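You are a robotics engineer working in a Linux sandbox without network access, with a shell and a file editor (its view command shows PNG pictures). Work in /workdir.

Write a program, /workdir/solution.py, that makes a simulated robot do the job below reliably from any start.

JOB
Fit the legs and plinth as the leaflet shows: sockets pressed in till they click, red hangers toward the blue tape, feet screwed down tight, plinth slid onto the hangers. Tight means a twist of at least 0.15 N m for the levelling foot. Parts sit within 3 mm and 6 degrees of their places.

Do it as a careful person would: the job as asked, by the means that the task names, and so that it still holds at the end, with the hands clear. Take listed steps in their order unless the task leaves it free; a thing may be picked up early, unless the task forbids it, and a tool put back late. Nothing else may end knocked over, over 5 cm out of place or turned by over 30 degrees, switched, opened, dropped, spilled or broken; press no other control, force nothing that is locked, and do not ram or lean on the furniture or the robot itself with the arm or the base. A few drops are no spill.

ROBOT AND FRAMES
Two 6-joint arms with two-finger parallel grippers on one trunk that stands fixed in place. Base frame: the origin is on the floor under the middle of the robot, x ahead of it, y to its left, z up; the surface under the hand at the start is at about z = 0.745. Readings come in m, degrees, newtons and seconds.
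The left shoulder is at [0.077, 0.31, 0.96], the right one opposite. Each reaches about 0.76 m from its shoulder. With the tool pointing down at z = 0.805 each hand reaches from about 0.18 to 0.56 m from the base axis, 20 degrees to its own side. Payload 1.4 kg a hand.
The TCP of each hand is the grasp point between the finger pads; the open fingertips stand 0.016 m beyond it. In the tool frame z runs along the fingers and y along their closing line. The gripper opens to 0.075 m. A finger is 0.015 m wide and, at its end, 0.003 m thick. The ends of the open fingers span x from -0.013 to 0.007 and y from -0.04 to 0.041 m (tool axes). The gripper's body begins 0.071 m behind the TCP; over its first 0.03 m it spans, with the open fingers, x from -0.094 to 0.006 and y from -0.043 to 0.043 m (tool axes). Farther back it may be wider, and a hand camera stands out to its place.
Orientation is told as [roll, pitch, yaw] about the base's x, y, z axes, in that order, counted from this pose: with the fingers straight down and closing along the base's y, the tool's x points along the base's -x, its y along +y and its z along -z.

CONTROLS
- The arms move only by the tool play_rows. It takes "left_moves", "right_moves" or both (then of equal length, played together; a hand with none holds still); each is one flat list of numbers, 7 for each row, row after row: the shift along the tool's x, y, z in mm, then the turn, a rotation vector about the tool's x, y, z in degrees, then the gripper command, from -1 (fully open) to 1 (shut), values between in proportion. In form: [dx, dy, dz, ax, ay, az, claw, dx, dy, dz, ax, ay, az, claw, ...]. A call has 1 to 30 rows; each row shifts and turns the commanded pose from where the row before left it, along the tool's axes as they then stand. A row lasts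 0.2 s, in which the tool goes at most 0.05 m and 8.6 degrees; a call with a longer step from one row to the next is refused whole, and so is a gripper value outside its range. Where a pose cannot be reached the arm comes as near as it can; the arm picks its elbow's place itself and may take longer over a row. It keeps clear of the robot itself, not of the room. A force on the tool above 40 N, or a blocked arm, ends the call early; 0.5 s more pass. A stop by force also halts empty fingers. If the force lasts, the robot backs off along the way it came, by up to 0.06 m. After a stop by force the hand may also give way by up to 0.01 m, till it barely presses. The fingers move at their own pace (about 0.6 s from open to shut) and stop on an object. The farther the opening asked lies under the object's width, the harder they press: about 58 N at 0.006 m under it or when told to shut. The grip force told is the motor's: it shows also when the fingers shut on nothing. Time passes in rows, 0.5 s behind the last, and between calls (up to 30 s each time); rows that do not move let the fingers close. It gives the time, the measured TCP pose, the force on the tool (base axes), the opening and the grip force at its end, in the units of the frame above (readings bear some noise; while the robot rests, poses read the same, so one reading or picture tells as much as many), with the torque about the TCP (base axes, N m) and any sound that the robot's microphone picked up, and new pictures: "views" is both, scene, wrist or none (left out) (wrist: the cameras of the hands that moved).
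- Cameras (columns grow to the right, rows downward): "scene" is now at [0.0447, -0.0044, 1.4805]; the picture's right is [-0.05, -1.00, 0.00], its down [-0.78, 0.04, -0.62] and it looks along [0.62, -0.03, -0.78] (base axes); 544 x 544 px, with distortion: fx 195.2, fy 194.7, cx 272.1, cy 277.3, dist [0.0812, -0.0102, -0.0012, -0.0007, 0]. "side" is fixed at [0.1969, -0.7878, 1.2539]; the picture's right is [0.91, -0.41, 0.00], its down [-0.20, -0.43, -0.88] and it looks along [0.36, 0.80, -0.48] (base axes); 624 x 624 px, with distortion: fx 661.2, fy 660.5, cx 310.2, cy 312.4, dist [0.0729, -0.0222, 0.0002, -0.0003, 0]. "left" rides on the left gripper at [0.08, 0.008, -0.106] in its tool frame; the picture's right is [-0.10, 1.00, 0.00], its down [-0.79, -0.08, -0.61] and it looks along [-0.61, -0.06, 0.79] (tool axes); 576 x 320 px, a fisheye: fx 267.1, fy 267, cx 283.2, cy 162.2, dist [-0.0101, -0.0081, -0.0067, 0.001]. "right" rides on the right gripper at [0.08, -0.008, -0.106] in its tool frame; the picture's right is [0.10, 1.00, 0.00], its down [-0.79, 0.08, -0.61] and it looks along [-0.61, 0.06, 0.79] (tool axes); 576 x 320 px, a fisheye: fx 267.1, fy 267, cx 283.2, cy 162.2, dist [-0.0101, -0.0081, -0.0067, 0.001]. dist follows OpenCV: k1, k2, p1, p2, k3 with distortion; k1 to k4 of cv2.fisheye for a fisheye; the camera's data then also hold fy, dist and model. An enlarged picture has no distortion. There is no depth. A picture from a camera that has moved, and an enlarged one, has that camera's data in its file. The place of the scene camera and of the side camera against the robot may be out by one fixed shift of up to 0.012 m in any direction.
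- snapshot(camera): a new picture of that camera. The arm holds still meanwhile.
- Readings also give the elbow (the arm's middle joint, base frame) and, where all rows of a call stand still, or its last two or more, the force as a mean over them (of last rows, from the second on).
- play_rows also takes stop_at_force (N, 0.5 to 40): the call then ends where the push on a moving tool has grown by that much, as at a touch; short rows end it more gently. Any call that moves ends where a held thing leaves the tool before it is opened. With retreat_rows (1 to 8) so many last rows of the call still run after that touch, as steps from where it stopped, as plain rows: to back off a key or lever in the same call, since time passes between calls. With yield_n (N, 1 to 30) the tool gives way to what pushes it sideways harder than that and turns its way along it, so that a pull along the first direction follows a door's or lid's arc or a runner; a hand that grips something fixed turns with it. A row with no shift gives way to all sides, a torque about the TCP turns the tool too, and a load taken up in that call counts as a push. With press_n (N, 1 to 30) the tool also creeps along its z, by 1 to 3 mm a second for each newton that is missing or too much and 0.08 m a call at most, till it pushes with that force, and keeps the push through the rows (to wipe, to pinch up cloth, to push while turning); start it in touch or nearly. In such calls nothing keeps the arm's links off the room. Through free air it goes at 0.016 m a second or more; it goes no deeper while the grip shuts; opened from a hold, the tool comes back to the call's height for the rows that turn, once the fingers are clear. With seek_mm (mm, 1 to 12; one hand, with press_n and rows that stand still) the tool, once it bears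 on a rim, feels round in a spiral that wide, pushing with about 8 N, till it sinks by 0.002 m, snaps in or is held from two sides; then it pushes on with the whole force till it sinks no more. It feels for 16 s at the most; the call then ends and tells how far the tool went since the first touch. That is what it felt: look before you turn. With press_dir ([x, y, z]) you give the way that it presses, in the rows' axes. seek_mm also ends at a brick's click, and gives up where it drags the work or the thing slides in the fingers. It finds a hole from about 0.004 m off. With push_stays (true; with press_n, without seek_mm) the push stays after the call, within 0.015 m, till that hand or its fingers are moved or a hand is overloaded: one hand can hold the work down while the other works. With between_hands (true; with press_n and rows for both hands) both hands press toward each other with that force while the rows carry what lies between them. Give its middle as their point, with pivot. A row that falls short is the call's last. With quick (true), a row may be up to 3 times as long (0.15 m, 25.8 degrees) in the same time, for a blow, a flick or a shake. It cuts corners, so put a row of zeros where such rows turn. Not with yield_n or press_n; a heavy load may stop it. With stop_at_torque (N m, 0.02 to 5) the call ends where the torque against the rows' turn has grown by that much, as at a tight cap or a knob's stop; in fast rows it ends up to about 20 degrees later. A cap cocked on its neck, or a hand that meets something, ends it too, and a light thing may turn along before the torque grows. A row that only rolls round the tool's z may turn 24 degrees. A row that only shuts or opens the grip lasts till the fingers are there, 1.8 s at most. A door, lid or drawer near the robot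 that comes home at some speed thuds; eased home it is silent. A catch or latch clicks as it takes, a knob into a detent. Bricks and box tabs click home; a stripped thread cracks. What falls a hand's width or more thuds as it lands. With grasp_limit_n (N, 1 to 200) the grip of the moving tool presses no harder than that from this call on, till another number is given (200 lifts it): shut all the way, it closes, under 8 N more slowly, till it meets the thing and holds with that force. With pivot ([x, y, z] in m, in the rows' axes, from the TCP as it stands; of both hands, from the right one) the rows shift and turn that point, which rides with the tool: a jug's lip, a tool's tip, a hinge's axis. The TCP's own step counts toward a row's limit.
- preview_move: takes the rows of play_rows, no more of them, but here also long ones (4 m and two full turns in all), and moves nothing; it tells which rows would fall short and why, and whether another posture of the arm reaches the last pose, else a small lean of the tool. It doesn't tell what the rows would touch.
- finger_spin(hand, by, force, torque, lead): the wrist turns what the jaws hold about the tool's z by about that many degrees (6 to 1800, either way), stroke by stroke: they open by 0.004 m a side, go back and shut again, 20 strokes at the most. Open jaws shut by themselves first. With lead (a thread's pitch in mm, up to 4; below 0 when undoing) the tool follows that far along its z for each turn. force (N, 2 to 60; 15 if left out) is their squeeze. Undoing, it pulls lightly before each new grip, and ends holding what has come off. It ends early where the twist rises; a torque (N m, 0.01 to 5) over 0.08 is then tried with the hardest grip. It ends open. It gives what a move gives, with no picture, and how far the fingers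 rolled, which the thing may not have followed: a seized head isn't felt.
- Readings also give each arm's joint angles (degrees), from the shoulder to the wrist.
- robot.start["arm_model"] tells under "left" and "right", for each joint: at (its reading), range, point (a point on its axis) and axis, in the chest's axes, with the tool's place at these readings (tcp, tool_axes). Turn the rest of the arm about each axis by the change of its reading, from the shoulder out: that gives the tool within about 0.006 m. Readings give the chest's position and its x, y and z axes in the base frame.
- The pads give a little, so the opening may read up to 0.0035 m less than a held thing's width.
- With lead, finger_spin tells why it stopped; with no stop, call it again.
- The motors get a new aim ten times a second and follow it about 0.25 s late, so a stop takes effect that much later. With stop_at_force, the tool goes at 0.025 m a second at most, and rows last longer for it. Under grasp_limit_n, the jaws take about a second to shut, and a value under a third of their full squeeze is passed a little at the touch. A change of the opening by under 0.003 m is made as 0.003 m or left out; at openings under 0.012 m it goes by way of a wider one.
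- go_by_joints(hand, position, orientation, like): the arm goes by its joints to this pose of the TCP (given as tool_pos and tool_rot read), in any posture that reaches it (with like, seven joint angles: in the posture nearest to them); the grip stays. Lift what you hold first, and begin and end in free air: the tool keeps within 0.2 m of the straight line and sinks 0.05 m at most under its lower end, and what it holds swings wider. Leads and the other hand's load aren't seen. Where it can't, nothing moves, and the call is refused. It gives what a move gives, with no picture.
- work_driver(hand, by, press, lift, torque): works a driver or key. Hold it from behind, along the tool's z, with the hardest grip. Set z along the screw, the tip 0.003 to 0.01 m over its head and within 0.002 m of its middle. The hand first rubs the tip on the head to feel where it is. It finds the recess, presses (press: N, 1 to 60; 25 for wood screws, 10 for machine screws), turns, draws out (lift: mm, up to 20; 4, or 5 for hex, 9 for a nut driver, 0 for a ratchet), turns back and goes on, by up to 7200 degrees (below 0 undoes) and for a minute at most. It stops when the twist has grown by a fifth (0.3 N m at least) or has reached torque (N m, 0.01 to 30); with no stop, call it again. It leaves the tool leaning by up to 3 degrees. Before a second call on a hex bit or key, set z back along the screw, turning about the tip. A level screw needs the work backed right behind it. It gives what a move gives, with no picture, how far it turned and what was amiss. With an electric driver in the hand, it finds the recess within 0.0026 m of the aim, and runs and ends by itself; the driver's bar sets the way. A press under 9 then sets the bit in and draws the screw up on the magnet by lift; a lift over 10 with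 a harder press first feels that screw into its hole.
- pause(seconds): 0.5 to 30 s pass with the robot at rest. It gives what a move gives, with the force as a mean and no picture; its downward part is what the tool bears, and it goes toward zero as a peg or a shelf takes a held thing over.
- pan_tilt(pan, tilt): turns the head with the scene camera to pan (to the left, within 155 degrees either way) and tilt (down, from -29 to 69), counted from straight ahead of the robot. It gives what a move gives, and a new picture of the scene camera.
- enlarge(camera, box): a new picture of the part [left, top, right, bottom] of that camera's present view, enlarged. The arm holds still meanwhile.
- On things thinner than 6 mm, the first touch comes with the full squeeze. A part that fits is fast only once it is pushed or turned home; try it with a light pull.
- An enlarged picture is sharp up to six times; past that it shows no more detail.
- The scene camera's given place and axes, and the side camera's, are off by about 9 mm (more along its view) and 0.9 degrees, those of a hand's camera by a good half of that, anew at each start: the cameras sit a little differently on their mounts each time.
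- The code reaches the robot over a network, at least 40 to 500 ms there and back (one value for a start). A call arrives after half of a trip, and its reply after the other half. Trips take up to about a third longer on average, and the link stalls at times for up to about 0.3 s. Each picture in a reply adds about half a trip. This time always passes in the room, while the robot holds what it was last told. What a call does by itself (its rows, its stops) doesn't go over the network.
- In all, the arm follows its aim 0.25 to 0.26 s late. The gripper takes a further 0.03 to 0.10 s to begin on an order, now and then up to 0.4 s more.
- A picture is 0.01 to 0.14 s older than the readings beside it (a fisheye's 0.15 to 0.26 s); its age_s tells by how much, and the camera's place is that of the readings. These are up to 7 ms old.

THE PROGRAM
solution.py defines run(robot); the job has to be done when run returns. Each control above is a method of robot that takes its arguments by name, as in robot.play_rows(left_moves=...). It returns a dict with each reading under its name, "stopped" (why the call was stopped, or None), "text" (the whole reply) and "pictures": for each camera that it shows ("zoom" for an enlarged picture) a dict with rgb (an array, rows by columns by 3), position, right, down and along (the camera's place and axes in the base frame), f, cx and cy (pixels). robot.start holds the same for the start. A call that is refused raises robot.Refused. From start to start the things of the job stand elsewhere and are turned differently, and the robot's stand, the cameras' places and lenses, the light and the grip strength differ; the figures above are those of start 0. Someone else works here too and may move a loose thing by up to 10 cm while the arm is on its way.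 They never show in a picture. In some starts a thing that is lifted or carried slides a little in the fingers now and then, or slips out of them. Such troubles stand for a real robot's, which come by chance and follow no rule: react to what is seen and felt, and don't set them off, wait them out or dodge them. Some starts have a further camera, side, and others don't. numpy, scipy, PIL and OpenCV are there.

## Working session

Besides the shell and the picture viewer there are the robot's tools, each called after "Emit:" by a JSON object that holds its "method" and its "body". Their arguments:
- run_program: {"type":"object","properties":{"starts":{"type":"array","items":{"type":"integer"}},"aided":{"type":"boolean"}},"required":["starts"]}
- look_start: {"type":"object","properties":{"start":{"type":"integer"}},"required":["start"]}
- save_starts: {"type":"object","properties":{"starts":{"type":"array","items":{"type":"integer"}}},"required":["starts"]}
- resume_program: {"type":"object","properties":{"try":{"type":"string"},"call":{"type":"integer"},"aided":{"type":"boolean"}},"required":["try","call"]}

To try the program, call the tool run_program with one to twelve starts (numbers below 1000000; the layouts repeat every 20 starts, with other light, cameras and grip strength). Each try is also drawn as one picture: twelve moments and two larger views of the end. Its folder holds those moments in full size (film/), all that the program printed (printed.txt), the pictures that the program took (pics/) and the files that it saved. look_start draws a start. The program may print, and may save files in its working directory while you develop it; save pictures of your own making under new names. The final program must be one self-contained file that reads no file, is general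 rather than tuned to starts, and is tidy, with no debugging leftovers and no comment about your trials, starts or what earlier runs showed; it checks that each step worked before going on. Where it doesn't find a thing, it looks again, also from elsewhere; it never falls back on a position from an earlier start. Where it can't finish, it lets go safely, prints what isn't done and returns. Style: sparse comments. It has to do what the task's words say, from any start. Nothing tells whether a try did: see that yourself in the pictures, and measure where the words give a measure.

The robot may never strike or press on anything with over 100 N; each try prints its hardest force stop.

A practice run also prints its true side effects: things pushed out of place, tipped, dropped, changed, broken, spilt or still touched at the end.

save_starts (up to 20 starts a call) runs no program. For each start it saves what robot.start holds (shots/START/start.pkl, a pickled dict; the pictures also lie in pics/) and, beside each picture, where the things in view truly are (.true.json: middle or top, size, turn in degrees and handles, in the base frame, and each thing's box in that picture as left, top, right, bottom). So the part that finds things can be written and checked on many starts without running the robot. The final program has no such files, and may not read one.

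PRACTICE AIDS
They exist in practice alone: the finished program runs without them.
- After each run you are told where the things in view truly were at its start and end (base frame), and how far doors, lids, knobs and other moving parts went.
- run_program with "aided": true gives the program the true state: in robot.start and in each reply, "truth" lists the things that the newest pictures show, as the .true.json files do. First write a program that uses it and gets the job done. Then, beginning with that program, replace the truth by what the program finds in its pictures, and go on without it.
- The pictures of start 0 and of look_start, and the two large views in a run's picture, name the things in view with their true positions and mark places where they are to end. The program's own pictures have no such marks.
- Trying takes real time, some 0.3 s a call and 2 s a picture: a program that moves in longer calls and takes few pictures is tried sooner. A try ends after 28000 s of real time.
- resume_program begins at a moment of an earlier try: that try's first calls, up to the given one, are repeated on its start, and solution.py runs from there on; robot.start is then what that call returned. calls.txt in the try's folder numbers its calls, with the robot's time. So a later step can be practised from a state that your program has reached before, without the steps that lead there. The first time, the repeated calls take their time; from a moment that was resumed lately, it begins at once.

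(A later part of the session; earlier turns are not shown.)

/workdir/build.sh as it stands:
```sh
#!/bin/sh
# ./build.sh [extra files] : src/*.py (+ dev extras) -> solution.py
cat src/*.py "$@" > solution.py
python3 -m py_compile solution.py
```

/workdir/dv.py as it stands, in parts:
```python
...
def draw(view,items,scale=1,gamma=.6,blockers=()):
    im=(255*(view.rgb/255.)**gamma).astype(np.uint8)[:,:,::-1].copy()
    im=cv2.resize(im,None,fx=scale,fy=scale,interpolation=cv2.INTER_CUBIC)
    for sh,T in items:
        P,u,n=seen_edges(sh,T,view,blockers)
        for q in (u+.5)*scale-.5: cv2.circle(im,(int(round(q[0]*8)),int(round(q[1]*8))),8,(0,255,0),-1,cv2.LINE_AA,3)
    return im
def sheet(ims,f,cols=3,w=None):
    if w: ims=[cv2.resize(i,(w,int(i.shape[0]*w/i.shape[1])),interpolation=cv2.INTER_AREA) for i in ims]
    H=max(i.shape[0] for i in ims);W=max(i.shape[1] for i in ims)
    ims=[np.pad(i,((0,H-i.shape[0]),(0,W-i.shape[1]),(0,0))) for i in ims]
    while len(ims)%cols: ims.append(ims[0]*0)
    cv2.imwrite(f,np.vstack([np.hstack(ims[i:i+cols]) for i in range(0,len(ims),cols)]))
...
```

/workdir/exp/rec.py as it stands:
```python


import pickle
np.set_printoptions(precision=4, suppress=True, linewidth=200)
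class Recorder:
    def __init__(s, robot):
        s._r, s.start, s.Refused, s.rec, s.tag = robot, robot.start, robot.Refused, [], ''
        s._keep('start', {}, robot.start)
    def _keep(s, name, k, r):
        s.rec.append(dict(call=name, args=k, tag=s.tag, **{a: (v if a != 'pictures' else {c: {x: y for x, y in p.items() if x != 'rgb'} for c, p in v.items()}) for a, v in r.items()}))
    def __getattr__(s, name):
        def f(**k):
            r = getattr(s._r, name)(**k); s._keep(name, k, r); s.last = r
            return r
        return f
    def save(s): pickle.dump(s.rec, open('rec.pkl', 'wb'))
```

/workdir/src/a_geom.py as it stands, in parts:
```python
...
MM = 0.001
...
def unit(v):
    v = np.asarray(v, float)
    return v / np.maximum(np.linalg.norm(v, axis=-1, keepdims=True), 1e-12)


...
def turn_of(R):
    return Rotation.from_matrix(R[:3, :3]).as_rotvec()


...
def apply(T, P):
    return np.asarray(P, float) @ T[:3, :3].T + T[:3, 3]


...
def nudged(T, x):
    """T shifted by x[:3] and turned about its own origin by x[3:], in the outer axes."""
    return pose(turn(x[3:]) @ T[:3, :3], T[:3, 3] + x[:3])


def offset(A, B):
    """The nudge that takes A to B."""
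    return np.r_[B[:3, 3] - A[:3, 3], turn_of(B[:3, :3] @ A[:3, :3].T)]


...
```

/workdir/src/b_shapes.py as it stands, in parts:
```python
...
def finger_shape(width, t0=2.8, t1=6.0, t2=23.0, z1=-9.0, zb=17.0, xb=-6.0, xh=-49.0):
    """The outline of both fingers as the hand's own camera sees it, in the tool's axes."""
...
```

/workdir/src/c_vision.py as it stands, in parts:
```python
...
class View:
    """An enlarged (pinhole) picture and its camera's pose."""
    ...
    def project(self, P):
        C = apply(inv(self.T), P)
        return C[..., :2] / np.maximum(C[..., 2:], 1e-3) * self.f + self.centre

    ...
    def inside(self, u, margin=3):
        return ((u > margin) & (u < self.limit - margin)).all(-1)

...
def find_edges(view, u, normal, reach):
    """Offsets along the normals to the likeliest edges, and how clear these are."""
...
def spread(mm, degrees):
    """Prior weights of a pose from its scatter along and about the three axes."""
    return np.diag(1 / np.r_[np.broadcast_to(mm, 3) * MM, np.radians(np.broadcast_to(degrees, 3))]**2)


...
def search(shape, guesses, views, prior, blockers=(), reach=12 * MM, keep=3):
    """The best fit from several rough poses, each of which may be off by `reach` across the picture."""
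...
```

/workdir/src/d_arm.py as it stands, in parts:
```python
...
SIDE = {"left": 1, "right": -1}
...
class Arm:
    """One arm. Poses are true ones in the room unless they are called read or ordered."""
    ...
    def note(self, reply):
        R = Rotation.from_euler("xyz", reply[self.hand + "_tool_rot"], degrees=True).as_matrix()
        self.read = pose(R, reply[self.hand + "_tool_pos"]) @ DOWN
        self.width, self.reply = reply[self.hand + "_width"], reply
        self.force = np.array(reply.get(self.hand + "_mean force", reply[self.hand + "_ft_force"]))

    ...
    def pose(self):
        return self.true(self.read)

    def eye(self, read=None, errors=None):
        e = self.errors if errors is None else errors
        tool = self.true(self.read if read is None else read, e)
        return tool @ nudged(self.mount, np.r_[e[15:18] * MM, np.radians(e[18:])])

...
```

Emit:
{"method": "run_program", "body": {"starts": [8,41,42,43,44,55], "aided": true}}

```text
start 8: the program ran to its end; ended at 77 s after 44 calls; force stops 0; side effects: none; picture: runs/009_start8/film.png
truly, at the start (base frame, m): upturned unit floor middle [0.458, -0.034, 0.765], turned -89.0 degrees; square leg post middle [0.399, 0.173, 0.793], turned -80.0 degrees; square leg post middle [0.295, 0.03, 0.793], turned -25.0 degrees; square leg post middle [0.565, 0.246, 0.793], turned -55.0 degrees; square leg post middle [0.521, 0.248, 0.793], turned -86.0 degrees; plinth hanger middle [0.297, -0.35, 0.762], turned -58.0 degrees; plinth hanger middle [0.385, -0.296, 0.762], turned 8.0 degrees; short plinth middle [0.449, -0.415, 0.798], turned -179.0 degrees; knock in leg socket middle [0.427, 0.39, 0.768], turned -33.0 degrees; knock in leg socket middle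 [0.417, 0.282, 0.773], turned -25.0 degrees; knock in leg socket middle [0.279, 0.311, 0.768], turned 84.0 degrees; knock in leg socket middle [0.538, 0.383, 0.768], turned -100.0 degrees; levelling foot middle [0.499, -0.226, 0.769], turned 12.0 degrees; levelling foot middle [0.585, -0.317, 0.768], turned -152.0 degrees; levelling foot middle [0.293, -0.238, 0.768], turned 57.0 degrees; levelling foot middle [0.459, -0.29, 0.769], turned -9.0 degrees
truly, at the end (base frame, m): upturned unit floor middle [0.458, -0.034, 0.765], turned -89.0 degrees; square leg post middle [0.399, 0.173, 0.793], turned -80.0 degrees; square leg post middle [0.295, 0.03, 0.793], turned -25.0 degrees; square leg post middle [0.565, 0.246, 0.793], turned -55.0 degrees; square leg post middle [0.521, 0.248, 0.793], turned -86.0 degrees; plinth hanger middle [0.297, -0.35, 0.762], turned -58.0 degrees; plinth hanger middle [0.385, -0.296, 0.762], turned 8.0 degrees; short plinth middle [0.449, -0.415, 0.798], turned -179.0 degrees; knock in leg socket middle [0.427, 0.39, 0.768], turned -33.0 degrees; knock in leg socket middle [0.417, 0.282, 0.773], turned -25.0 degrees; knock in leg socket middle [0.279, 0.311, 0.768], turned 84.0 degrees; knock in leg socket middle [0.538, 0.383, 0.768], turned -100.0 degrees; levelling foot middle [0.499, -0.226, 0.769], turned 12.0 degrees; levelling foot middle [0.585, -0.317, 0.768], turned -152.0 degrees; levelling foot middle [0.293, -0.238, 0.768], turned 57.0 degrees; levelling foot middle [0.459, -0.29, 0.769], turned -9.0 degrees
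left 0 [ 0.3999 -0.0009  0.947 ] -14
left 1 [ 0.3942 -0.0006  0.8879] 19
left 2 [ 0.408  -0.005   0.8879] 21
left 3 [ 0.4176 -0.0312  0.8747] 61
left 4 [0.4452 0.0225 0.8871] 30
left 5 [0.4166 0.006  0.8726] 8
right 0 [ 0.3999 -0.0671  0.947 ] 3
right 1 [ 0.3942 -0.0674  0.8879] 27
right 2 [ 0.408  -0.063   0.8879] 27
right 3 [ 0.4176 -0.0368  0.8747] 66
right 4 [ 0.4452 -0.0905  0.8871] 31
right 5 [ 0.4166 -0.074   0.8726] 19

start 41: the program ran to its end; ended at 53 s after 29 calls; force stops 0; side effects: none; picture: runs/009_start41/film.png
truly, at the start (base frame, m): upturned unit floor middle [0.565, -0.04, 0.765], turned -90.0 degrees; square leg post middle [0.604, 0.152, 0.793], turned 105.0 degrees; square leg post middle [0.409, 0.194, 0.793], turned -72.0 degrees; square leg post middle [0.397, 0.306, 0.793], turned 64.0 degrees; square leg post middle [0.766, 0.306, 0.758], turned 11.0 degrees; plinth hanger middle [0.4, -0.037, 0.762], turned -148.0 degrees; plinth hanger middle [0.502, -0.317, 0.762], turned -176.0 degrees; short plinth middle [0.55, -0.421, 0.798], turned -180.0 degrees; knock in leg socket middle [0.648, 0.328, 0.772], turned 7.0 degrees; knock in leg socket middle [0.519, 0.39, 0.768], turned 86.0 degrees; knock in leg socket middle [0.468, 0.27, 0.772], turned 117.0 degrees; knock in leg socket middle [0.513, 0.17, 0.773], turned 117.0 degrees; levelling foot middle [0.415, -0.233, 0.768], turned -171.0 degrees; levelling foot middle [0.686, -0.348, 0.768], turned -9.0 degrees; levelling foot middle [0.568, -0.277, 0.769], turned 39.0 degrees; levelling foot middle [0.577, -0.366, 0.768], turned -14.0 degrees
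truly, at the end (base frame, m): upturned unit floor middle [0.565, -0.04, 0.765], turned -90.0 degrees; square leg post middle [0.604, 0.152, 0.793], turned 105.0 degrees; square leg post middle [0.409, 0.194, 0.793], turned -72.0 degrees; square leg post middle [0.397, 0.306, 0.793], turned 64.0 degrees; square leg post middle [0.766, 0.306, 0.758], turned 11.0 degrees; plinth hanger middle [0.4, -0.037, 0.762], turned -148.0 degrees; plinth hanger middle [0.502, -0.317, 0.762], turned -176.0 degrees; short plinth middle [0.55, -0.421, 0.798], turned -180.0 degrees; knock in leg socket middle [0.648, 0.328, 0.772], turned 7.0 degrees; knock in leg socket middle [0.519, 0.39, 0.768], turned 86.0 degrees; knock in leg socket middle [0.468, 0.27, 0.772], turned 117.0 degrees; knock in leg socket middle [0.513, 0.17, 0.773], turned 117.0 degrees; levelling foot middle [0.415, -0.233, 0.768], turned -171.0 degrees; levelling foot middle [0.686, -0.348, 0.768], turned -9.0 degrees; levelling foot middle [0.568, -0.277, 0.769], turned 39.0 degrees; levelling foot middle [0.577, -0.366, 0.768], turned -14.0 degrees
left 0 [ 0.5069 -0.0069  0.947 ] -10
left 1 [ 0.5012 -0.0066  0.8879] -10
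left 2 [ 0.515  -0.011   0.8879] -10
left 3 [ 0.5246 -0.0372  0.8747] 29
left 4 [0.5522 0.0165 0.8871] -10
left 5 [0.5236 0.     0.8726] -10
right 0 [ 0.5069 -0.0731  0.947 ] -12
right 1 [ 0.5012 -0.0734  0.8879] 8
right 2 [ 0.515  -0.069   0.8879] -10
right 3 [ 0.5246 -0.0428  0.8747] 51
right 4 [ 0.5522 -0.0965  0.8871] -10
right 5 [ 0.5236 -0.08    0.8726] -10

start 42: the program ran to its end; ended at 57 s after 36 calls; force stops 0; side effects: none; picture: runs/009_start42/film.png
truly, at the start (base frame, m): upturned unit floor middle [0.509, -0.058, 0.765], turned -90.0 degrees; square leg post middle [0.421, 0.161, 0.793], turned -97.0 degrees; square leg post middle [0.442, 0.252, 0.793], turned 167.0 degrees; square leg post middle [0.343, 0.291, 0.793], turned -47.0 degrees; square leg post middle [0.353, 0.118, 0.793], turned 20.0 degrees; plinth hanger middle [0.343, -0.2, 0.762], turned -65.0 degrees; plinth hanger middle [0.43, -0.383, 0.762], turned 79.0 degrees; short plinth middle [0.495, -0.439, 0.798], turned -180.0 degrees; knock in leg socket middle [0.51, 0.313, 0.772], turned -79.0 degrees; knock in leg socket middle [0.532, 0.232, 0.773], turned -129.0 degrees; knock in leg socket middle [0.367, 0.375, 0.768], turned 2.0 degrees; knock in leg socket middle [0.624, 0.329, 0.772], turned -30.0 degrees; levelling foot middle [0.622, -0.277, 0.769], turned -173.0 degrees; levelling foot middle [0.607, -0.365, 0.769], turned 127.0 degrees; levelling foot middle [0.451, -0.263, 0.768], turned -179.0 degrees; levelling foot middle [0.515, -0.338, 0.769], turned -90.0 degrees
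truly, at the end (base frame, m): upturned unit floor middle [0.509, -0.058, 0.765], turned -90.0 degrees; square leg post middle [0.421, 0.161, 0.793], turned -97.0 degrees; square leg post middle [0.442, 0.252, 0.793], turned 167.0 degrees; square leg post middle [0.343, 0.291, 0.793], turned -47.0 degrees; square leg post middle [0.353, 0.118, 0.793], turned 20.0 degrees; plinth hanger middle [0.343, -0.2, 0.762], turned -65.0 degrees; plinth hanger middle [0.43, -0.383, 0.762], turned 79.0 degrees; short plinth middle [0.495, -0.439, 0.798], turned -180.0 degrees; knock in leg socket middle [0.51, 0.313, 0.772], turned -79.0 degrees; knock in leg socket middle [0.532, 0.232, 0.773], turned -129.0 degrees; knock in leg socket middle [0.367, 0.375, 0.768], turned 2.0 degrees; knock in leg socket middle [0.624, 0.329, 0.772], turned -30.0 degrees; levelling foot middle [0.622, -0.277, 0.769], turned -173.0 degrees; levelling foot middle [0.607, -0.365, 0.769], turned 127.0 degrees; levelling foot middle [0.451, -0.263, 0.768], turned -179.0 degrees; levelling foot middle [0.515, -0.338, 0.769], turned -90.0 degrees
left 0 [ 0.4509 -0.0249  0.947 ] -11
left 1 [ 0.4452 -0.0246  0.8879] 0
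left 2 [ 0.459  -0.029   0.8879] -10
left 3 [ 0.4686 -0.0552  0.8747] 45
left 4 [ 0.4962 -0.0015  0.8871] -10
left 5 [ 0.4676 -0.018   0.8726] -10
right 0 [ 0.4509 -0.0911  0.947 ] -14
right 1 [ 0.4452 -0.0914  0.8879] 23
right 2 [ 0.459  -0.087   0.8879] 21
right 3 [ 0.4686 -0.0608  0.8747] 64
right 4 [ 0.4962 -0.1145  0.8871] 19
right 5 [ 0.4676 -0.098   0.8726] 9

start 43: the program ran to its end; ended at 84 s after 46 calls; force stops 0; side effects: none; picture: runs/009_start43/film.png
truly, at the start (base frame, m): upturned unit floor middle [0.408, 0.012, 0.765], turned -90.0 degrees; square leg post middle [0.45, 0.293, 0.793], turned 175.0 degrees; square leg post middle [0.272, 0.409, 0.793], turned -164.0 degrees; square leg post middle [0.264, 0.225, 0.793], turned -134.0 degrees; square leg post middle [0.243, 0.017, 0.793], turned 135.0 degrees; plinth hanger middle [0.236, -0.301, 0.761], turned -116.0 degrees; plinth hanger middle [0.345, -0.258, 0.762], turned 157.0 degrees; short plinth middle [0.431, -0.337, 0.798], turned 6.0 degrees; knock in leg socket middle [0.552, 0.386, 0.768], turned 136.0 degrees; knock in leg socket middle [0.366, 0.349, 0.772], turned 25.0 degrees; knock in leg socket middle [0.454, 0.392, 0.772], turned -93.0 degrees; knock in leg socket middle [0.281, 0.333, 0.772], turned 164.0 degrees; levelling foot middle [0.543, -0.162, 0.768], turned -170.0 degrees; levelling foot middle [0.496, -0.267, 0.769], turned -90.0 degrees; levelling foot middle [0.348, -0.168, 0.768], turned 14.0 degrees; levelling foot middle [0.416, -0.268, 0.769], turned -90.0 degrees
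truly, at the end (base frame, m): upturned unit floor middle [0.408, 0.012, 0.765], turned -90.0 degrees; square leg post middle [0.45, 0.293, 0.793], turned 175.0 degrees; square leg post middle [0.272, 0.409, 0.793], turned -164.0 degrees; square leg post middle [0.264, 0.225, 0.793], turned -134.0 degrees; square leg post middle [0.243, 0.017, 0.793], turned 135.0 degrees; plinth hanger middle [0.236, -0.301, 0.761], turned -116.0 degrees; plinth hanger middle [0.345, -0.258, 0.762], turned 157.0 degrees; short plinth middle [0.431, -0.337, 0.798], turned 6.0 degrees; knock in leg socket middle [0.552, 0.386, 0.768], turned 136.0 degrees; knock in leg socket middle [0.366, 0.349, 0.772], turned 25.0 degrees; knock in leg socket middle [0.454, 0.392, 0.772], turned -93.0 degrees; knock in leg socket middle [0.281, 0.333, 0.772], turned 164.0 degrees; levelling foot middle [0.543, -0.162, 0.768], turned -170.0 degrees; levelling foot middle [0.496, -0.267, 0.769], turned -90.0 degrees; levelling foot middle [0.348, -0.168, 0.768], turned 14.0 degrees; levelling foot middle [0.416, -0.268, 0.769], turned -90.0 degrees
left 0 [0.3499 0.0451 0.947 ] 8
left 1 [0.3442 0.0454 0.8879] 29
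left 2 [0.358  0.041  0.8879] 32
left 3 [0.3676 0.0148 0.8747] 60
left 4 [0.3952 0.0685 0.8871] 40
left 5 [0.3666 0.052  0.8726] 24
right 0 [ 0.3499 -0.0211  0.947 ] 5
right 1 [ 0.3442 -0.0214  0.8879] 27
right 2 [ 0.358  -0.017   0.8879] 30
right 3 [0.3676 0.0092 0.8747] 65
right 4 [ 0.3952 -0.0445  0.8871] 40
right 5 [ 0.3666 -0.028   0.8726] 22

start 44: the program ran to its end; ended at 81 s after 44 calls; force stops 0; side effects: none; picture: runs/009_start44/film.png
truly, at the start (base frame, m): upturned unit floor middle [0.433, 0.06, 0.765], turned -13.0 degrees; square leg post middle [0.52, 0.25, 0.793], turned -122.0 degrees; square leg post middle [0.39, 0.463, 0.793], turned 22.0 degrees; square leg post middle [0.303, 0.383, 0.793], turned 21.0 degrees; square leg post middle [0.574, 0.24, 0.793], turned 12.0 degrees; plinth hanger middle [0.318, -0.133, 0.762], turned -77.0 degrees; plinth hanger middle [0.363, -0.255, 0.762], turned -28.0 degrees; short plinth middle [0.45, -0.321, 0.798], turned -180.0 degrees; knock in leg socket middle [0.588, 0.313, 0.772], turned 38.0 degrees; knock in leg socket middle [0.46, 0.483, 0.768], turned -98.0 degrees; knock in leg socket middle [0.545, 0.418, 0.772], turned 21.0 degrees; knock in leg socket middle [0.455, 0.275, 0.773], turned -90.0 degrees; levelling foot middle [0.55, -0.14, 0.769], turned -90.0 degrees; levelling foot middle [0.552, -0.256, 0.769], turned 145.0 degrees; levelling foot middle [0.46, -0.164, 0.769], turned -48.0 degrees; levelling foot middle [0.448, -0.267, 0.768], turned -173.0 degrees
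truly, at the end (base frame, m): upturned unit floor middle [0.433, 0.06, 0.765], turned -13.0 degrees; square leg post middle [0.52, 0.25, 0.793], turned -122.0 degrees; square leg post middle [0.39, 0.463, 0.793], turned 22.0 degrees; square leg post middle [0.303, 0.383, 0.793], turned 21.0 degrees; square leg post middle [0.574, 0.24, 0.793], turned 12.0 degrees; plinth hanger middle [0.318, -0.133, 0.762], turned -77.0 degrees; plinth hanger middle [0.363, -0.255, 0.762], turned -28.0 degrees; short plinth middle [0.45, -0.321, 0.798], turned -180.0 degrees; knock in leg socket middle [0.588, 0.313, 0.772], turned 38.0 degrees; knock in leg socket middle [0.46, 0.483, 0.768], turned -98.0 degrees; knock in leg socket middle [0.545, 0.418, 0.772], turned 21.0 degrees; knock in leg socket middle [0.455, 0.275, 0.773], turned -90.0 degrees; levelling foot middle [0.55, -0.14, 0.769], turned -90.0 degrees; levelling foot middle [0.552, -0.256, 0.769], turned 145.0 degrees; levelling foot middle [0.46, -0.164, 0.769], turned -48.0 degrees; levelling foot middle [0.448, -0.267, 0.768], turned -173.0 degrees
left 0 [0.3749 0.0931 0.947 ] 10
left 1 [0.3692 0.0934 0.8879] 31
left 2 [0.383  0.089  0.8879] 32
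left 3 [0.3926 0.0628 0.8747] 56
left 4 [0.4202 0.1165 0.8871] 35
left 5 [0.3916 0.1    0.8726] 25
right 0 [0.3749 0.0269 0.947 ] -14
right 1 [0.3692 0.0266 0.8879] 18
right 2 [0.383  0.031  0.8879] 21
right 3 [0.3926 0.0572 0.8747] 59
right 4 [0.4202 0.0035 0.8871] 35
right 5 [0.3916 0.02   0.8726] 10

start 55: the program ran to its end; ended at 72 s after 46 calls; force stops 0; side effects: none; picture: runs/009_start55/film.png
truly, at the start (base frame, m): upturned unit floor middle [0.348, 0.074, 0.765], turned 180.0 degrees; square leg post middle [0.546, 0.268, 0.793], turned -172.0 degrees; square leg post middle [0.37, 0.291, 0.793], turned -106.0 degrees; square leg post middle [0.26, 0.425, 0.793], turned -20.0 degrees; square leg post middle [0.492, 0.224, 0.795], turned -59.0 degrees; plinth hanger middle [0.324, -0.079, 0.762], turned 92.0 degrees; plinth hanger middle [0.254, -0.181, 0.762], turned -24.0 degrees; short plinth middle [0.401, -0.278, 0.798], turned 180.0 degrees; knock in leg socket middle [0.568, 0.458, 0.768], turned 25.0 degrees; knock in leg socket middle [0.372, 0.371, 0.772], turned 89.0 degrees; knock in leg socket middle [0.382, 0.468, 0.772], turned -64.0 degrees; knock in leg socket middle [0.247, 0.24, 0.768], turned -152.0 degrees; levelling foot middle [0.535, -0.102, 0.769], turned 25.0 degrees; levelling foot middle [0.553, -0.216, 0.768], turned -94.0 degrees; levelling foot middle [0.422, -0.097, 0.769], turned -90.0 degrees; levelling foot middle [0.39, -0.191, 0.769], turned -79.0 degrees
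truly, at the end (base frame, m): upturned unit floor middle [0.348, 0.074, 0.765], turned 180.0 degrees; square leg post middle [0.546, 0.268, 0.793], turned -172.0 degrees; square leg post middle [0.37, 0.291, 0.793], turned -106.0 degrees; square leg post middle [0.26, 0.425, 0.793], turned -20.0 degrees; square leg post middle [0.492, 0.224, 0.795], turned -59.0 degrees; plinth hanger middle [0.324, -0.079, 0.762], turned 92.0 degrees; plinth hanger middle [0.254, -0.181, 0.762], turned -24.0 degrees; short plinth middle [0.401, -0.278, 0.798], turned 180.0 degrees; knock in leg socket middle [0.568, 0.458, 0.768], turned 25.0 degrees; knock in leg socket middle [0.372, 0.371, 0.772], turned 89.0 degrees; knock in leg socket middle [0.382, 0.468, 0.772], turned -64.0 degrees; knock in leg socket middle [0.247, 0.24, 0.768], turned -152.0 degrees; levelling foot middle [0.535, -0.102, 0.769], turned 25.0 degrees; levelling foot middle [0.553, -0.216, 0.768], turned -94.0 degrees; levelling foot middle [0.422, -0.097, 0.769], turned -90.0 degrees; levelling foot middle [0.39, -0.191, 0.769], turned -79.0 degrees
left 0 [0.2899 0.1071 0.947 ] 18
left 1 [0.2842 0.1074 0.8879] 35
left 2 [0.298  0.103  0.8879] 38
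left 3 [0.3076 0.0768 0.8747] 39
left 4 [0.3352 0.1305 0.8871] 44
left 5 [0.3066 0.114  0.8726] 34
right 0 [0.2899 0.0409 0.947 ] 4
right 1 [0.2842 0.0406 0.8879] 23
right 2 [0.298  0.045  0.8879] 30
right 3 [0.3076 0.0712 0.8747] 60
right 4 [0.3352 0.0175 0.8871] 47
right 5 [0.3066 0.034  0.8726] 22
```

```bash
cd /workdir
cat >> dv.py <<'E'
def load(run):
    rec=pickle.load(open(f'/workdir/runs/{run}/rec.pkl','rb'))
    allf=sorted(glob.glob(f'/workdir/runs/{run}/pics/*.png'),key=lambda f:int(os.path.basename(f).split('_')[0]))
    fs=[f for f in allf if not os.path.basename(f).startswith('000_')]
    i=0
    for r in rec:
        for c,p in r.get('pictures',{}).items():
            if r.get('call')=='start': p['file']=f'/workdir/runs/{run}/pics/000_{c}.png'
            else:
                while not fs[i].endswith('_'+c+'.png'): i+=1
                p['file']=fs[i];i+=1
            p['rgb']=cv2.imread(p['file'])[:,:,::-1].copy()
    return rec
class Fake:
    def __init__(s,start): s.start=start
E
cat > t11.py <<'E'
from dv import *
obs=[];ims=[]
for run in sorted(glob.glob('runs/009_*')):
    rec=load(run[5:]);arms={h:Arm(Fake(rec[0]),h) for h in SIDE};vs={h:[] for h in SIDE}
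    for i,r in enumerate(rec):
        if r['tag']=='finger':
            h=r['args']['camera'];a=arms[h];a.note(rec[i-1]);vs[h].append((View(r['pictures']['zoom'],a.mount),a.width))
    for h in SIDE:
        v,w=vs[h][0];t=time.time()
        f=search(finger_shape(w),[pose(None,v.T[:3,2]*d*MM) for d in range(-24,25,6)],[v],spread(10,.5),reach=.016)
        print(run,h,[x[1] for x in vs[h]],f.T[:3,3]/MM,np.degrees(turn_of(f.T)),round(f.support,2),f.count,round(time.time()-t,2))
        ims.append(draw(v,[(finger_shape(w),f.T)],1));obs.append([vs[h],f.T])
sheet(ims,'/tmp/a.png',4,400)
pickle.dump([([(dict(f=v.f,cx=v.centre[0],cy=v.centre[1],rgb=v.rgb.astype(np.uint8)),v.T,w) for v,w in a],T) for a,T in obs],open('/tmp/fing.pkl','wb'))
E
python3 t11.py
```

```text
Traceback (most recent call last):
  File "/workdir/t11.py", line 7, in <module>
    h=r['args']['camera'];a=arms[h];a.note(rec[i-1]);vs[h].append((View(r['pictures']['zoom'],a.mount),a.width))
      ~~~~~~~~~^^^^^^^^^^
KeyError: 'camera'
```

View /tmp/a.png

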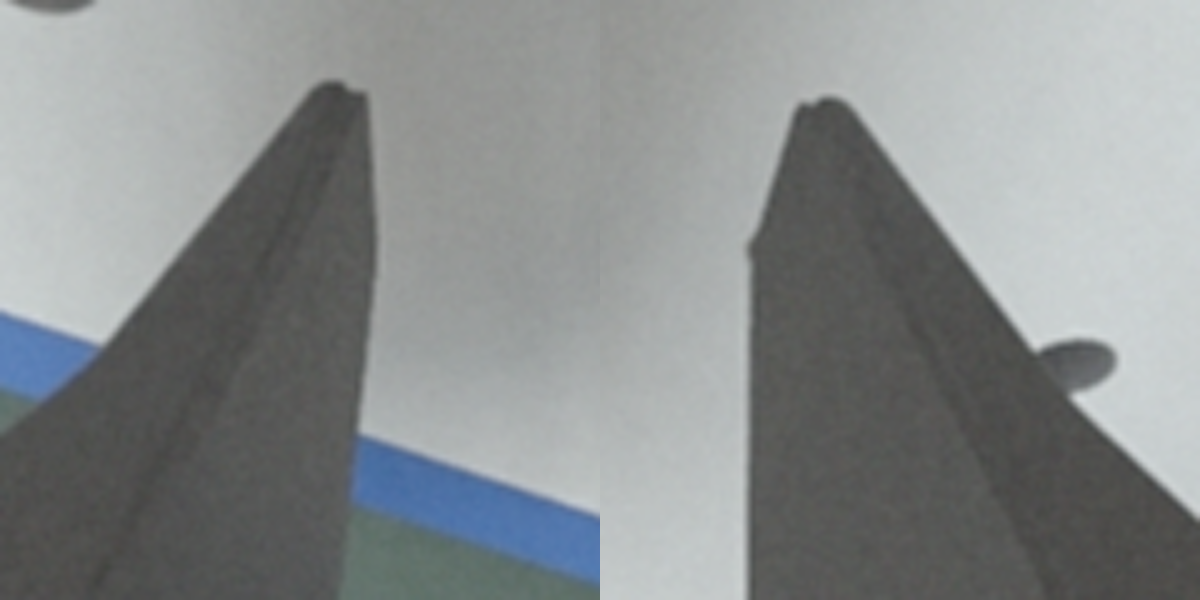

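```bash
cd /workdir; sed -i "s/if r\['tag'\]=='finger':/if r['tag']=='finger' and r['call']=='enlarge':/" t11.py; python3 t11.py
```

```text
runs/009_start41 left [0.075, 0.045, 0.0199] [  9.6394  -0.4722 -12.8176] [ 0.3996 -0.3245 -0.1494] 0.71 145 0.11
runs/009_start41 right [0.075, 0.045, 0.0199] [-2.4995 -1.5623 -4.0979] [ 0.2143 -0.1103  0.0038] 0.69 160 0.1
runs/009_start42 left [0.075, 0.045, 0.02] [-8.7888 -1.8469 -1.9541] [ 0.3519 -0.4425  0.1075] 0.75 164 0.1
runs/009_start42 right [0.075, 0.045, 0.02] [ 4.6621  2.308  -6.3628] [ 0.0214 -0.3279 -0.0478] 0.68 155 0.1
runs/009_start43 left [0.0751, 0.0449, 0.0201] [  0.3689  -1.8763 -16.0113] [ 1.2293 -0.0083 -0.9891] 0.65 138 0.1
runs/009_start43 right [0.0751, 0.0449, 0.0201] [ 7.4115 -6.7026 -7.7652] [-0.0775 -0.3361  0.0501] 0.71 153 0.09
runs/009_start44 left [0.0751, 0.0451, 0.02] [-9.4213 -4.4045  5.277 ] [ 0.3894 -0.5943  0.0414] 0.69 171 0.11
runs/009_start44 right [0.0751, 0.0451, 0.02] [ 3.8974 -6.6563  0.5628] [ 0.197  -0.4515  0.0081] 0.71 160 0.1
runs/009_start55 left [0.0749, 0.0449, 0.0201] [4.8143 0.4016 1.9442] [-0.8975 -0.4237  0.5526] 0.66 161 0.11
runs/009_start55 right [0.0749, 0.0449, 0.0201] [ 0.3016  0.5215 -0.564 ] [-0.2743 -0.1226  0.1434] 0.71 161 0.1
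runs/009_start8 left [0.075, 0.045, 0.02] [ 7.7268 -2.4207 -5.9771] [ 0.0703 -0.269   0.1016] 0.65 153 0.11
runs/009_start8 right [0.075, 0.045, 0.02] [-12.3433   1.9389   5.5045] [ 0.1872 -0.4615 -0.1647] 0.77 172 0.1
```

View /tmp/a.png

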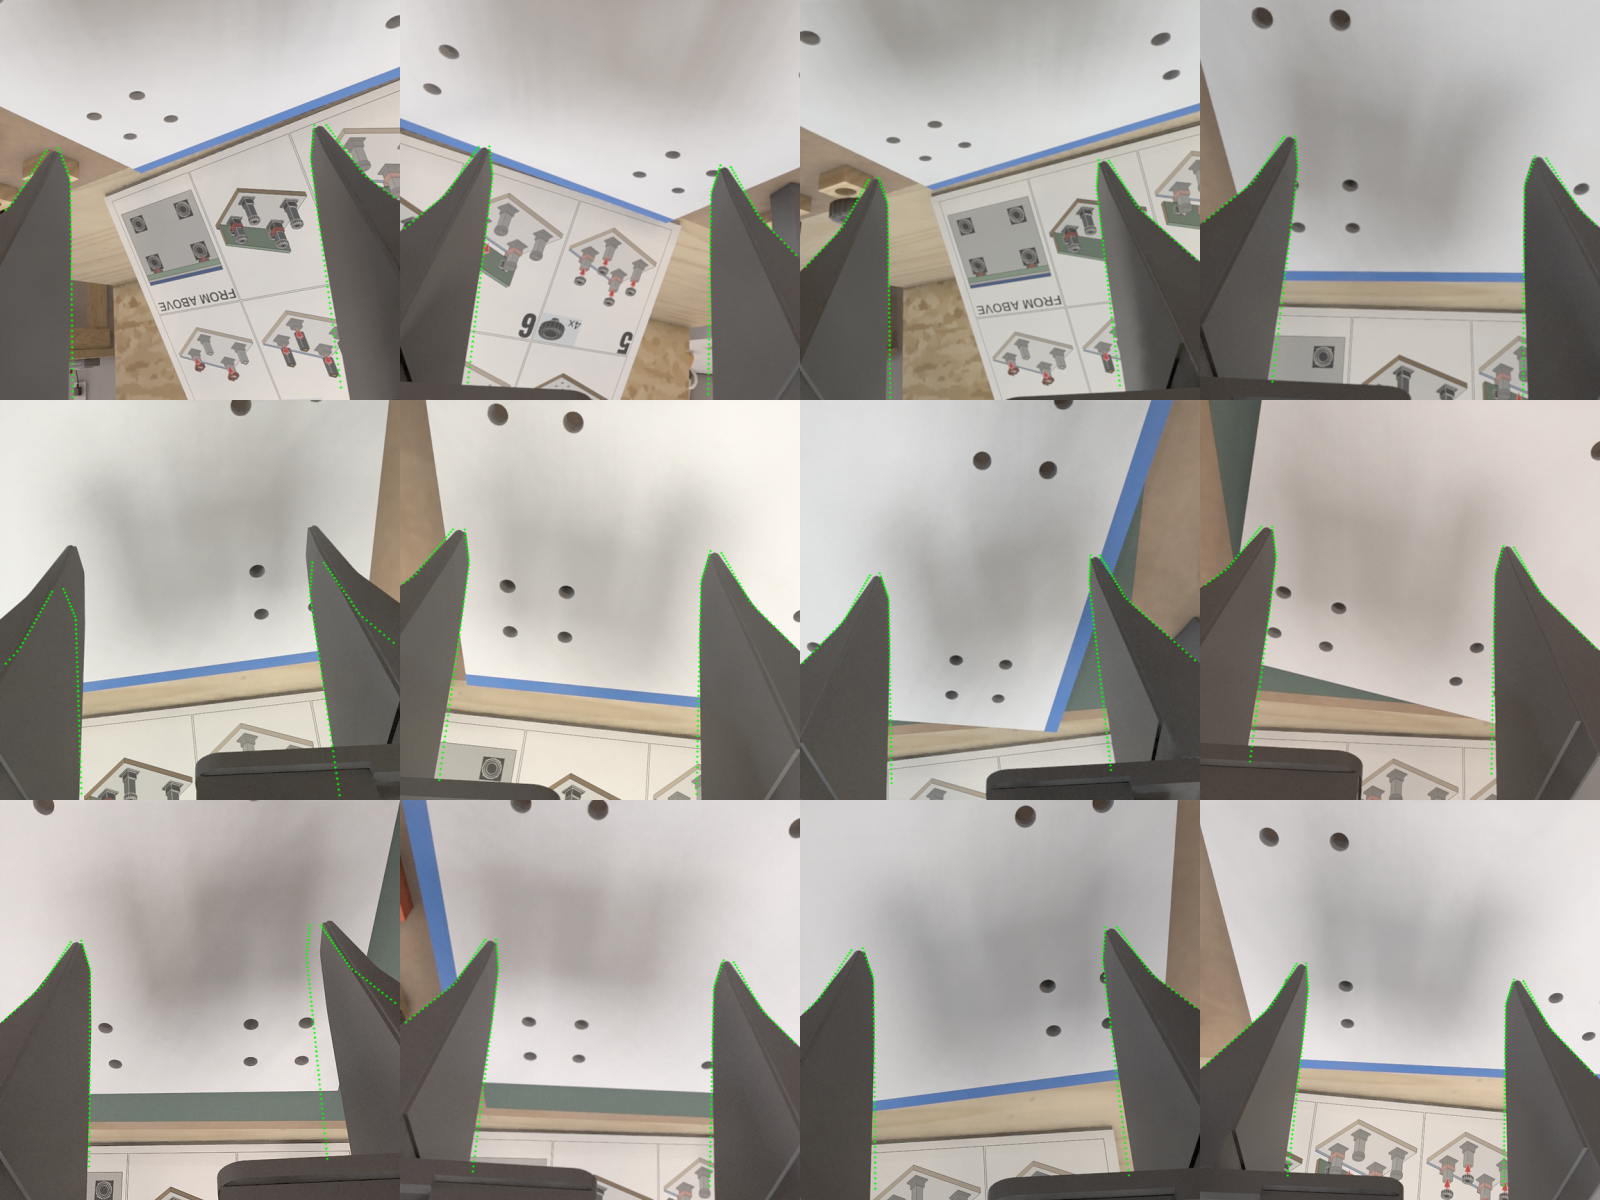

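```bash
cd /workdir; cat > t12.py <<'E'
from dv import *
D=pickle.load(open('/tmp/fing.pkl','rb'));D=[d for i,d in enumerate(D) if i not in(4,8)]
D=[([(View(p,T),w) for p,T,w in a],T) for a,T in D]
names=['t0','t1','t2','z1','x1','x2','yp','xb','zb','xm','xh','x0']
x0=np.array([2,6,23,-9,6,5,0,-6,17,-22,-49,7.])
def pts(x,w):
    t0,t1,t2,z1,x1,x2,yp,xb,zb,xm,xh,xx=x;P=[];Dr=[];k=[]
    for s in(1,-1):
        for j,(a,b,n) in enumerate([((7,t0,14.5),(x1,t1,z1),14),((x1,t1,z1),(x2,t2,-50),20),((7,0,16),(xb,0,zb),8),((xb,0,zb),(xm,0,0),12),((xm,0,0),(xh,0,-33),16)]):
            a,b=np.array(a,float),np.array(b,float)
            for t in (np.arange(n)+.5)/n*(.6 if j==4 else 1):
                p=a+t*(b-a);P.append([p[0]*MM,s*(w/2+p[1]*MM),p[2]*MM]);Dr.append((b-a)*[1,s,1]);k.append(j)
    return np.array(P),unit(Dr),np.array(k)
X=np.r_[x0,np.concatenate([offset(np.eye(4),T)/np.r_[[MM]*3,[math.radians(1)]*3] for a,T in D])]
Tof=lambda X,i: nudged(np.eye(4),X[12+6*i:18+6*i]*np.r_[[MM]*3,[math.radians(1)]*3])
for reach in(10,8,5,3,3,2):
    M=[]
    for i,(a,_) in enumerate(D):
        for v,w in a:
            P,Dr,k=pts(X[:12],w);T=Tof(X,i);u=v.project(apply(T,P));d=unit(v.project(apply(T,P+Dr*1e-4))-u);n=d[:,::-1]*[1,-1]
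            g,c=find_edges(v,u,n,reach);c*=v.inside(u)*((k<2)|(w>.04));M.append((i,v,w,u+n*g[:,None],n,c))
    def res(X):
        o=[np.sqrt(c)*((g-v.project(apply(Tof(X,i),pts(X[:12],w)[0])))*n).sum(1) for i,v,w,g,n,c in M]
        return np.concatenate(o+[(X[:12]-x0)*.3,(X[12:].reshape(-1,6)*[.1,.1,.1,2,2,2]).ravel()])
    r=least_squares(res,X,loss='cauchy',f_scale=reach*.3,max_nfev=4);X=r.x
    print(reach,dict(zip(names,np.round(X[:12],2).tolist())),np.median(np.abs(r.fun)))
print(np.round(X[12:].reshape(-1,6),2))
E
time python3 t12.py
```

```text
10 {'t0': 1.99, 't1': 7.77, 't2': 24.62, 'z1': -9.55, 'x1': 4.22, 'x2': 5.75, 'yp': -0.0, 'xb': -6.05, 'zb': 17.22, 'xm': -19.89, 'xh': -47.88, 'x0': 7.0} 0.5017431336817082
8 {'t0': 2.02, 't1': 7.8, 't2': 23.34, 'z1': -9.67, 'x1': 4.28, 'x2': 4.65, 'yp': -0.0, 'xb': -6.07, 'zb': 17.34, 'xm': -19.69, 'xh': -47.53, 'x0': 7.0} 0.4377409122849337
5 {'t0': 2.02, 't1': 7.8, 't2': 23.34, 'z1': -9.67, 'x1': 4.28, 'x2': 4.65, 'yp': -0.0, 'xb': -6.07, 'zb': 17.34, 'xm': -19.69, 'xh': -47.53, 'x0': 7.0} 0.44398484573491015
3 {'t0': 2.02, 't1': 7.8, 't2': 23.34, 'z1': -9.67, 'x1': 4.28, 'x2': 4.65, 'yp': -0.0, 'xb': -6.07, 'zb': 17.34, 'xm': -19.69, 'xh': -47.53, 'x0': 7.0} 0.41144922903917003
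3 {'t0': 2.02, 't1': 7.8, 't2': 23.34, 'z1': -9.67, 'x1': 4.28, 'x2': 4.65, 'yp': -0.0, 'xb': -6.07, 'zb': 17.34, 'xm': -19.69, 'xh': -47.53, 'x0': 7.0} 0.41144922903917003
2 {'t0': 2.02, 't1': 7.8, 't2': 23.34, 'z1': -9.67, 'x1': 4.28, 'x2': 4.65, 'yp': -0.0, 'xb': -6.07, 'zb': 17.34, 'xm': -19.69, 'xh': -47.53, 'x0': 7.0} 0.35063768990275673
[[  9.56  -0.59 -13.15   0.16  -0.75  -0.41]
 [ -2.6   -1.52  -4.47   0.32  -0.51   0.04]
 [ -8.95  -1.73  -2.15   0.33  -0.32   0.39]
 [  4.66   2.15  -6.51   0.06  -0.93  -0.41]
 [  7.46  -6.65  -8.1   -0.03  -0.69   0.2 ]
 [ -9.58  -4.44   4.88   0.09  -0.8    0.  ]
 [  4.05  -6.87   0.32  -0.31  -0.44  -0.44]
 [  0.26   0.31  -0.86  -0.52  -0.53  -0.3 ]
 [  7.71  -2.39  -6.36  -0.04  -0.7    0.15]
 [-12.37   1.88   5.07   0.36  -0.05  -0.31]]
real	0m12.862s
user	0m13.525s
sys	0m0.129s
```

```bash
cd /workdir; sed -i 's/(X\[12:\].reshape(-1,6)\*\[.1,.1,.1,2,2,2\]).ravel()\]/(X[12:].reshape(-1,6)*[.1,.1,.1,2,2,2]).ravel(),X[12:].reshape(-1,6)[:,3:].mean(0)*60]/; s/max_nfev=4/max_nfev=12/; s/loss=.cauchy./loss="soft_l1"/' t12.py; python3 t12.py | tail -11
```

```text
2 {'t0': 3.06, 't1': 7.56, 't2': 23.65, 'z1': -11.11, 'x1': 7.09, 'x2': 7.28, 'yp': -0.0, 'xb': -3.84, 'zb': 15.94, 'xm': -17.59, 'xh': -37.78, 'x0': 7.0} 0.1029409161939835
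[[  7.51  -0.68 -11.97   0.13  -0.14  -0.66]
 [ -4.68  -1.46  -3.38   0.35  -0.04   0.3 ]
 [-11.08  -1.78  -1.07   0.29  -0.05   0.26]
 [  2.54   2.26  -5.39   0.18   0.06  -0.12]
 [  5.4   -6.65  -6.9   -0.02   0.22   0.17]
 [-11.78  -4.55   5.82   0.07  -0.79  -0.27]
 [  1.86  -6.86   1.59  -0.04   0.35  -0.41]
 [ -1.87   0.41   0.21  -0.29   0.18  -0.07]
 [  5.64  -2.5   -5.23  -0.15   0.01  -0.11]
 [-14.49   1.95   6.24   0.31   0.19  -0.15]]
```

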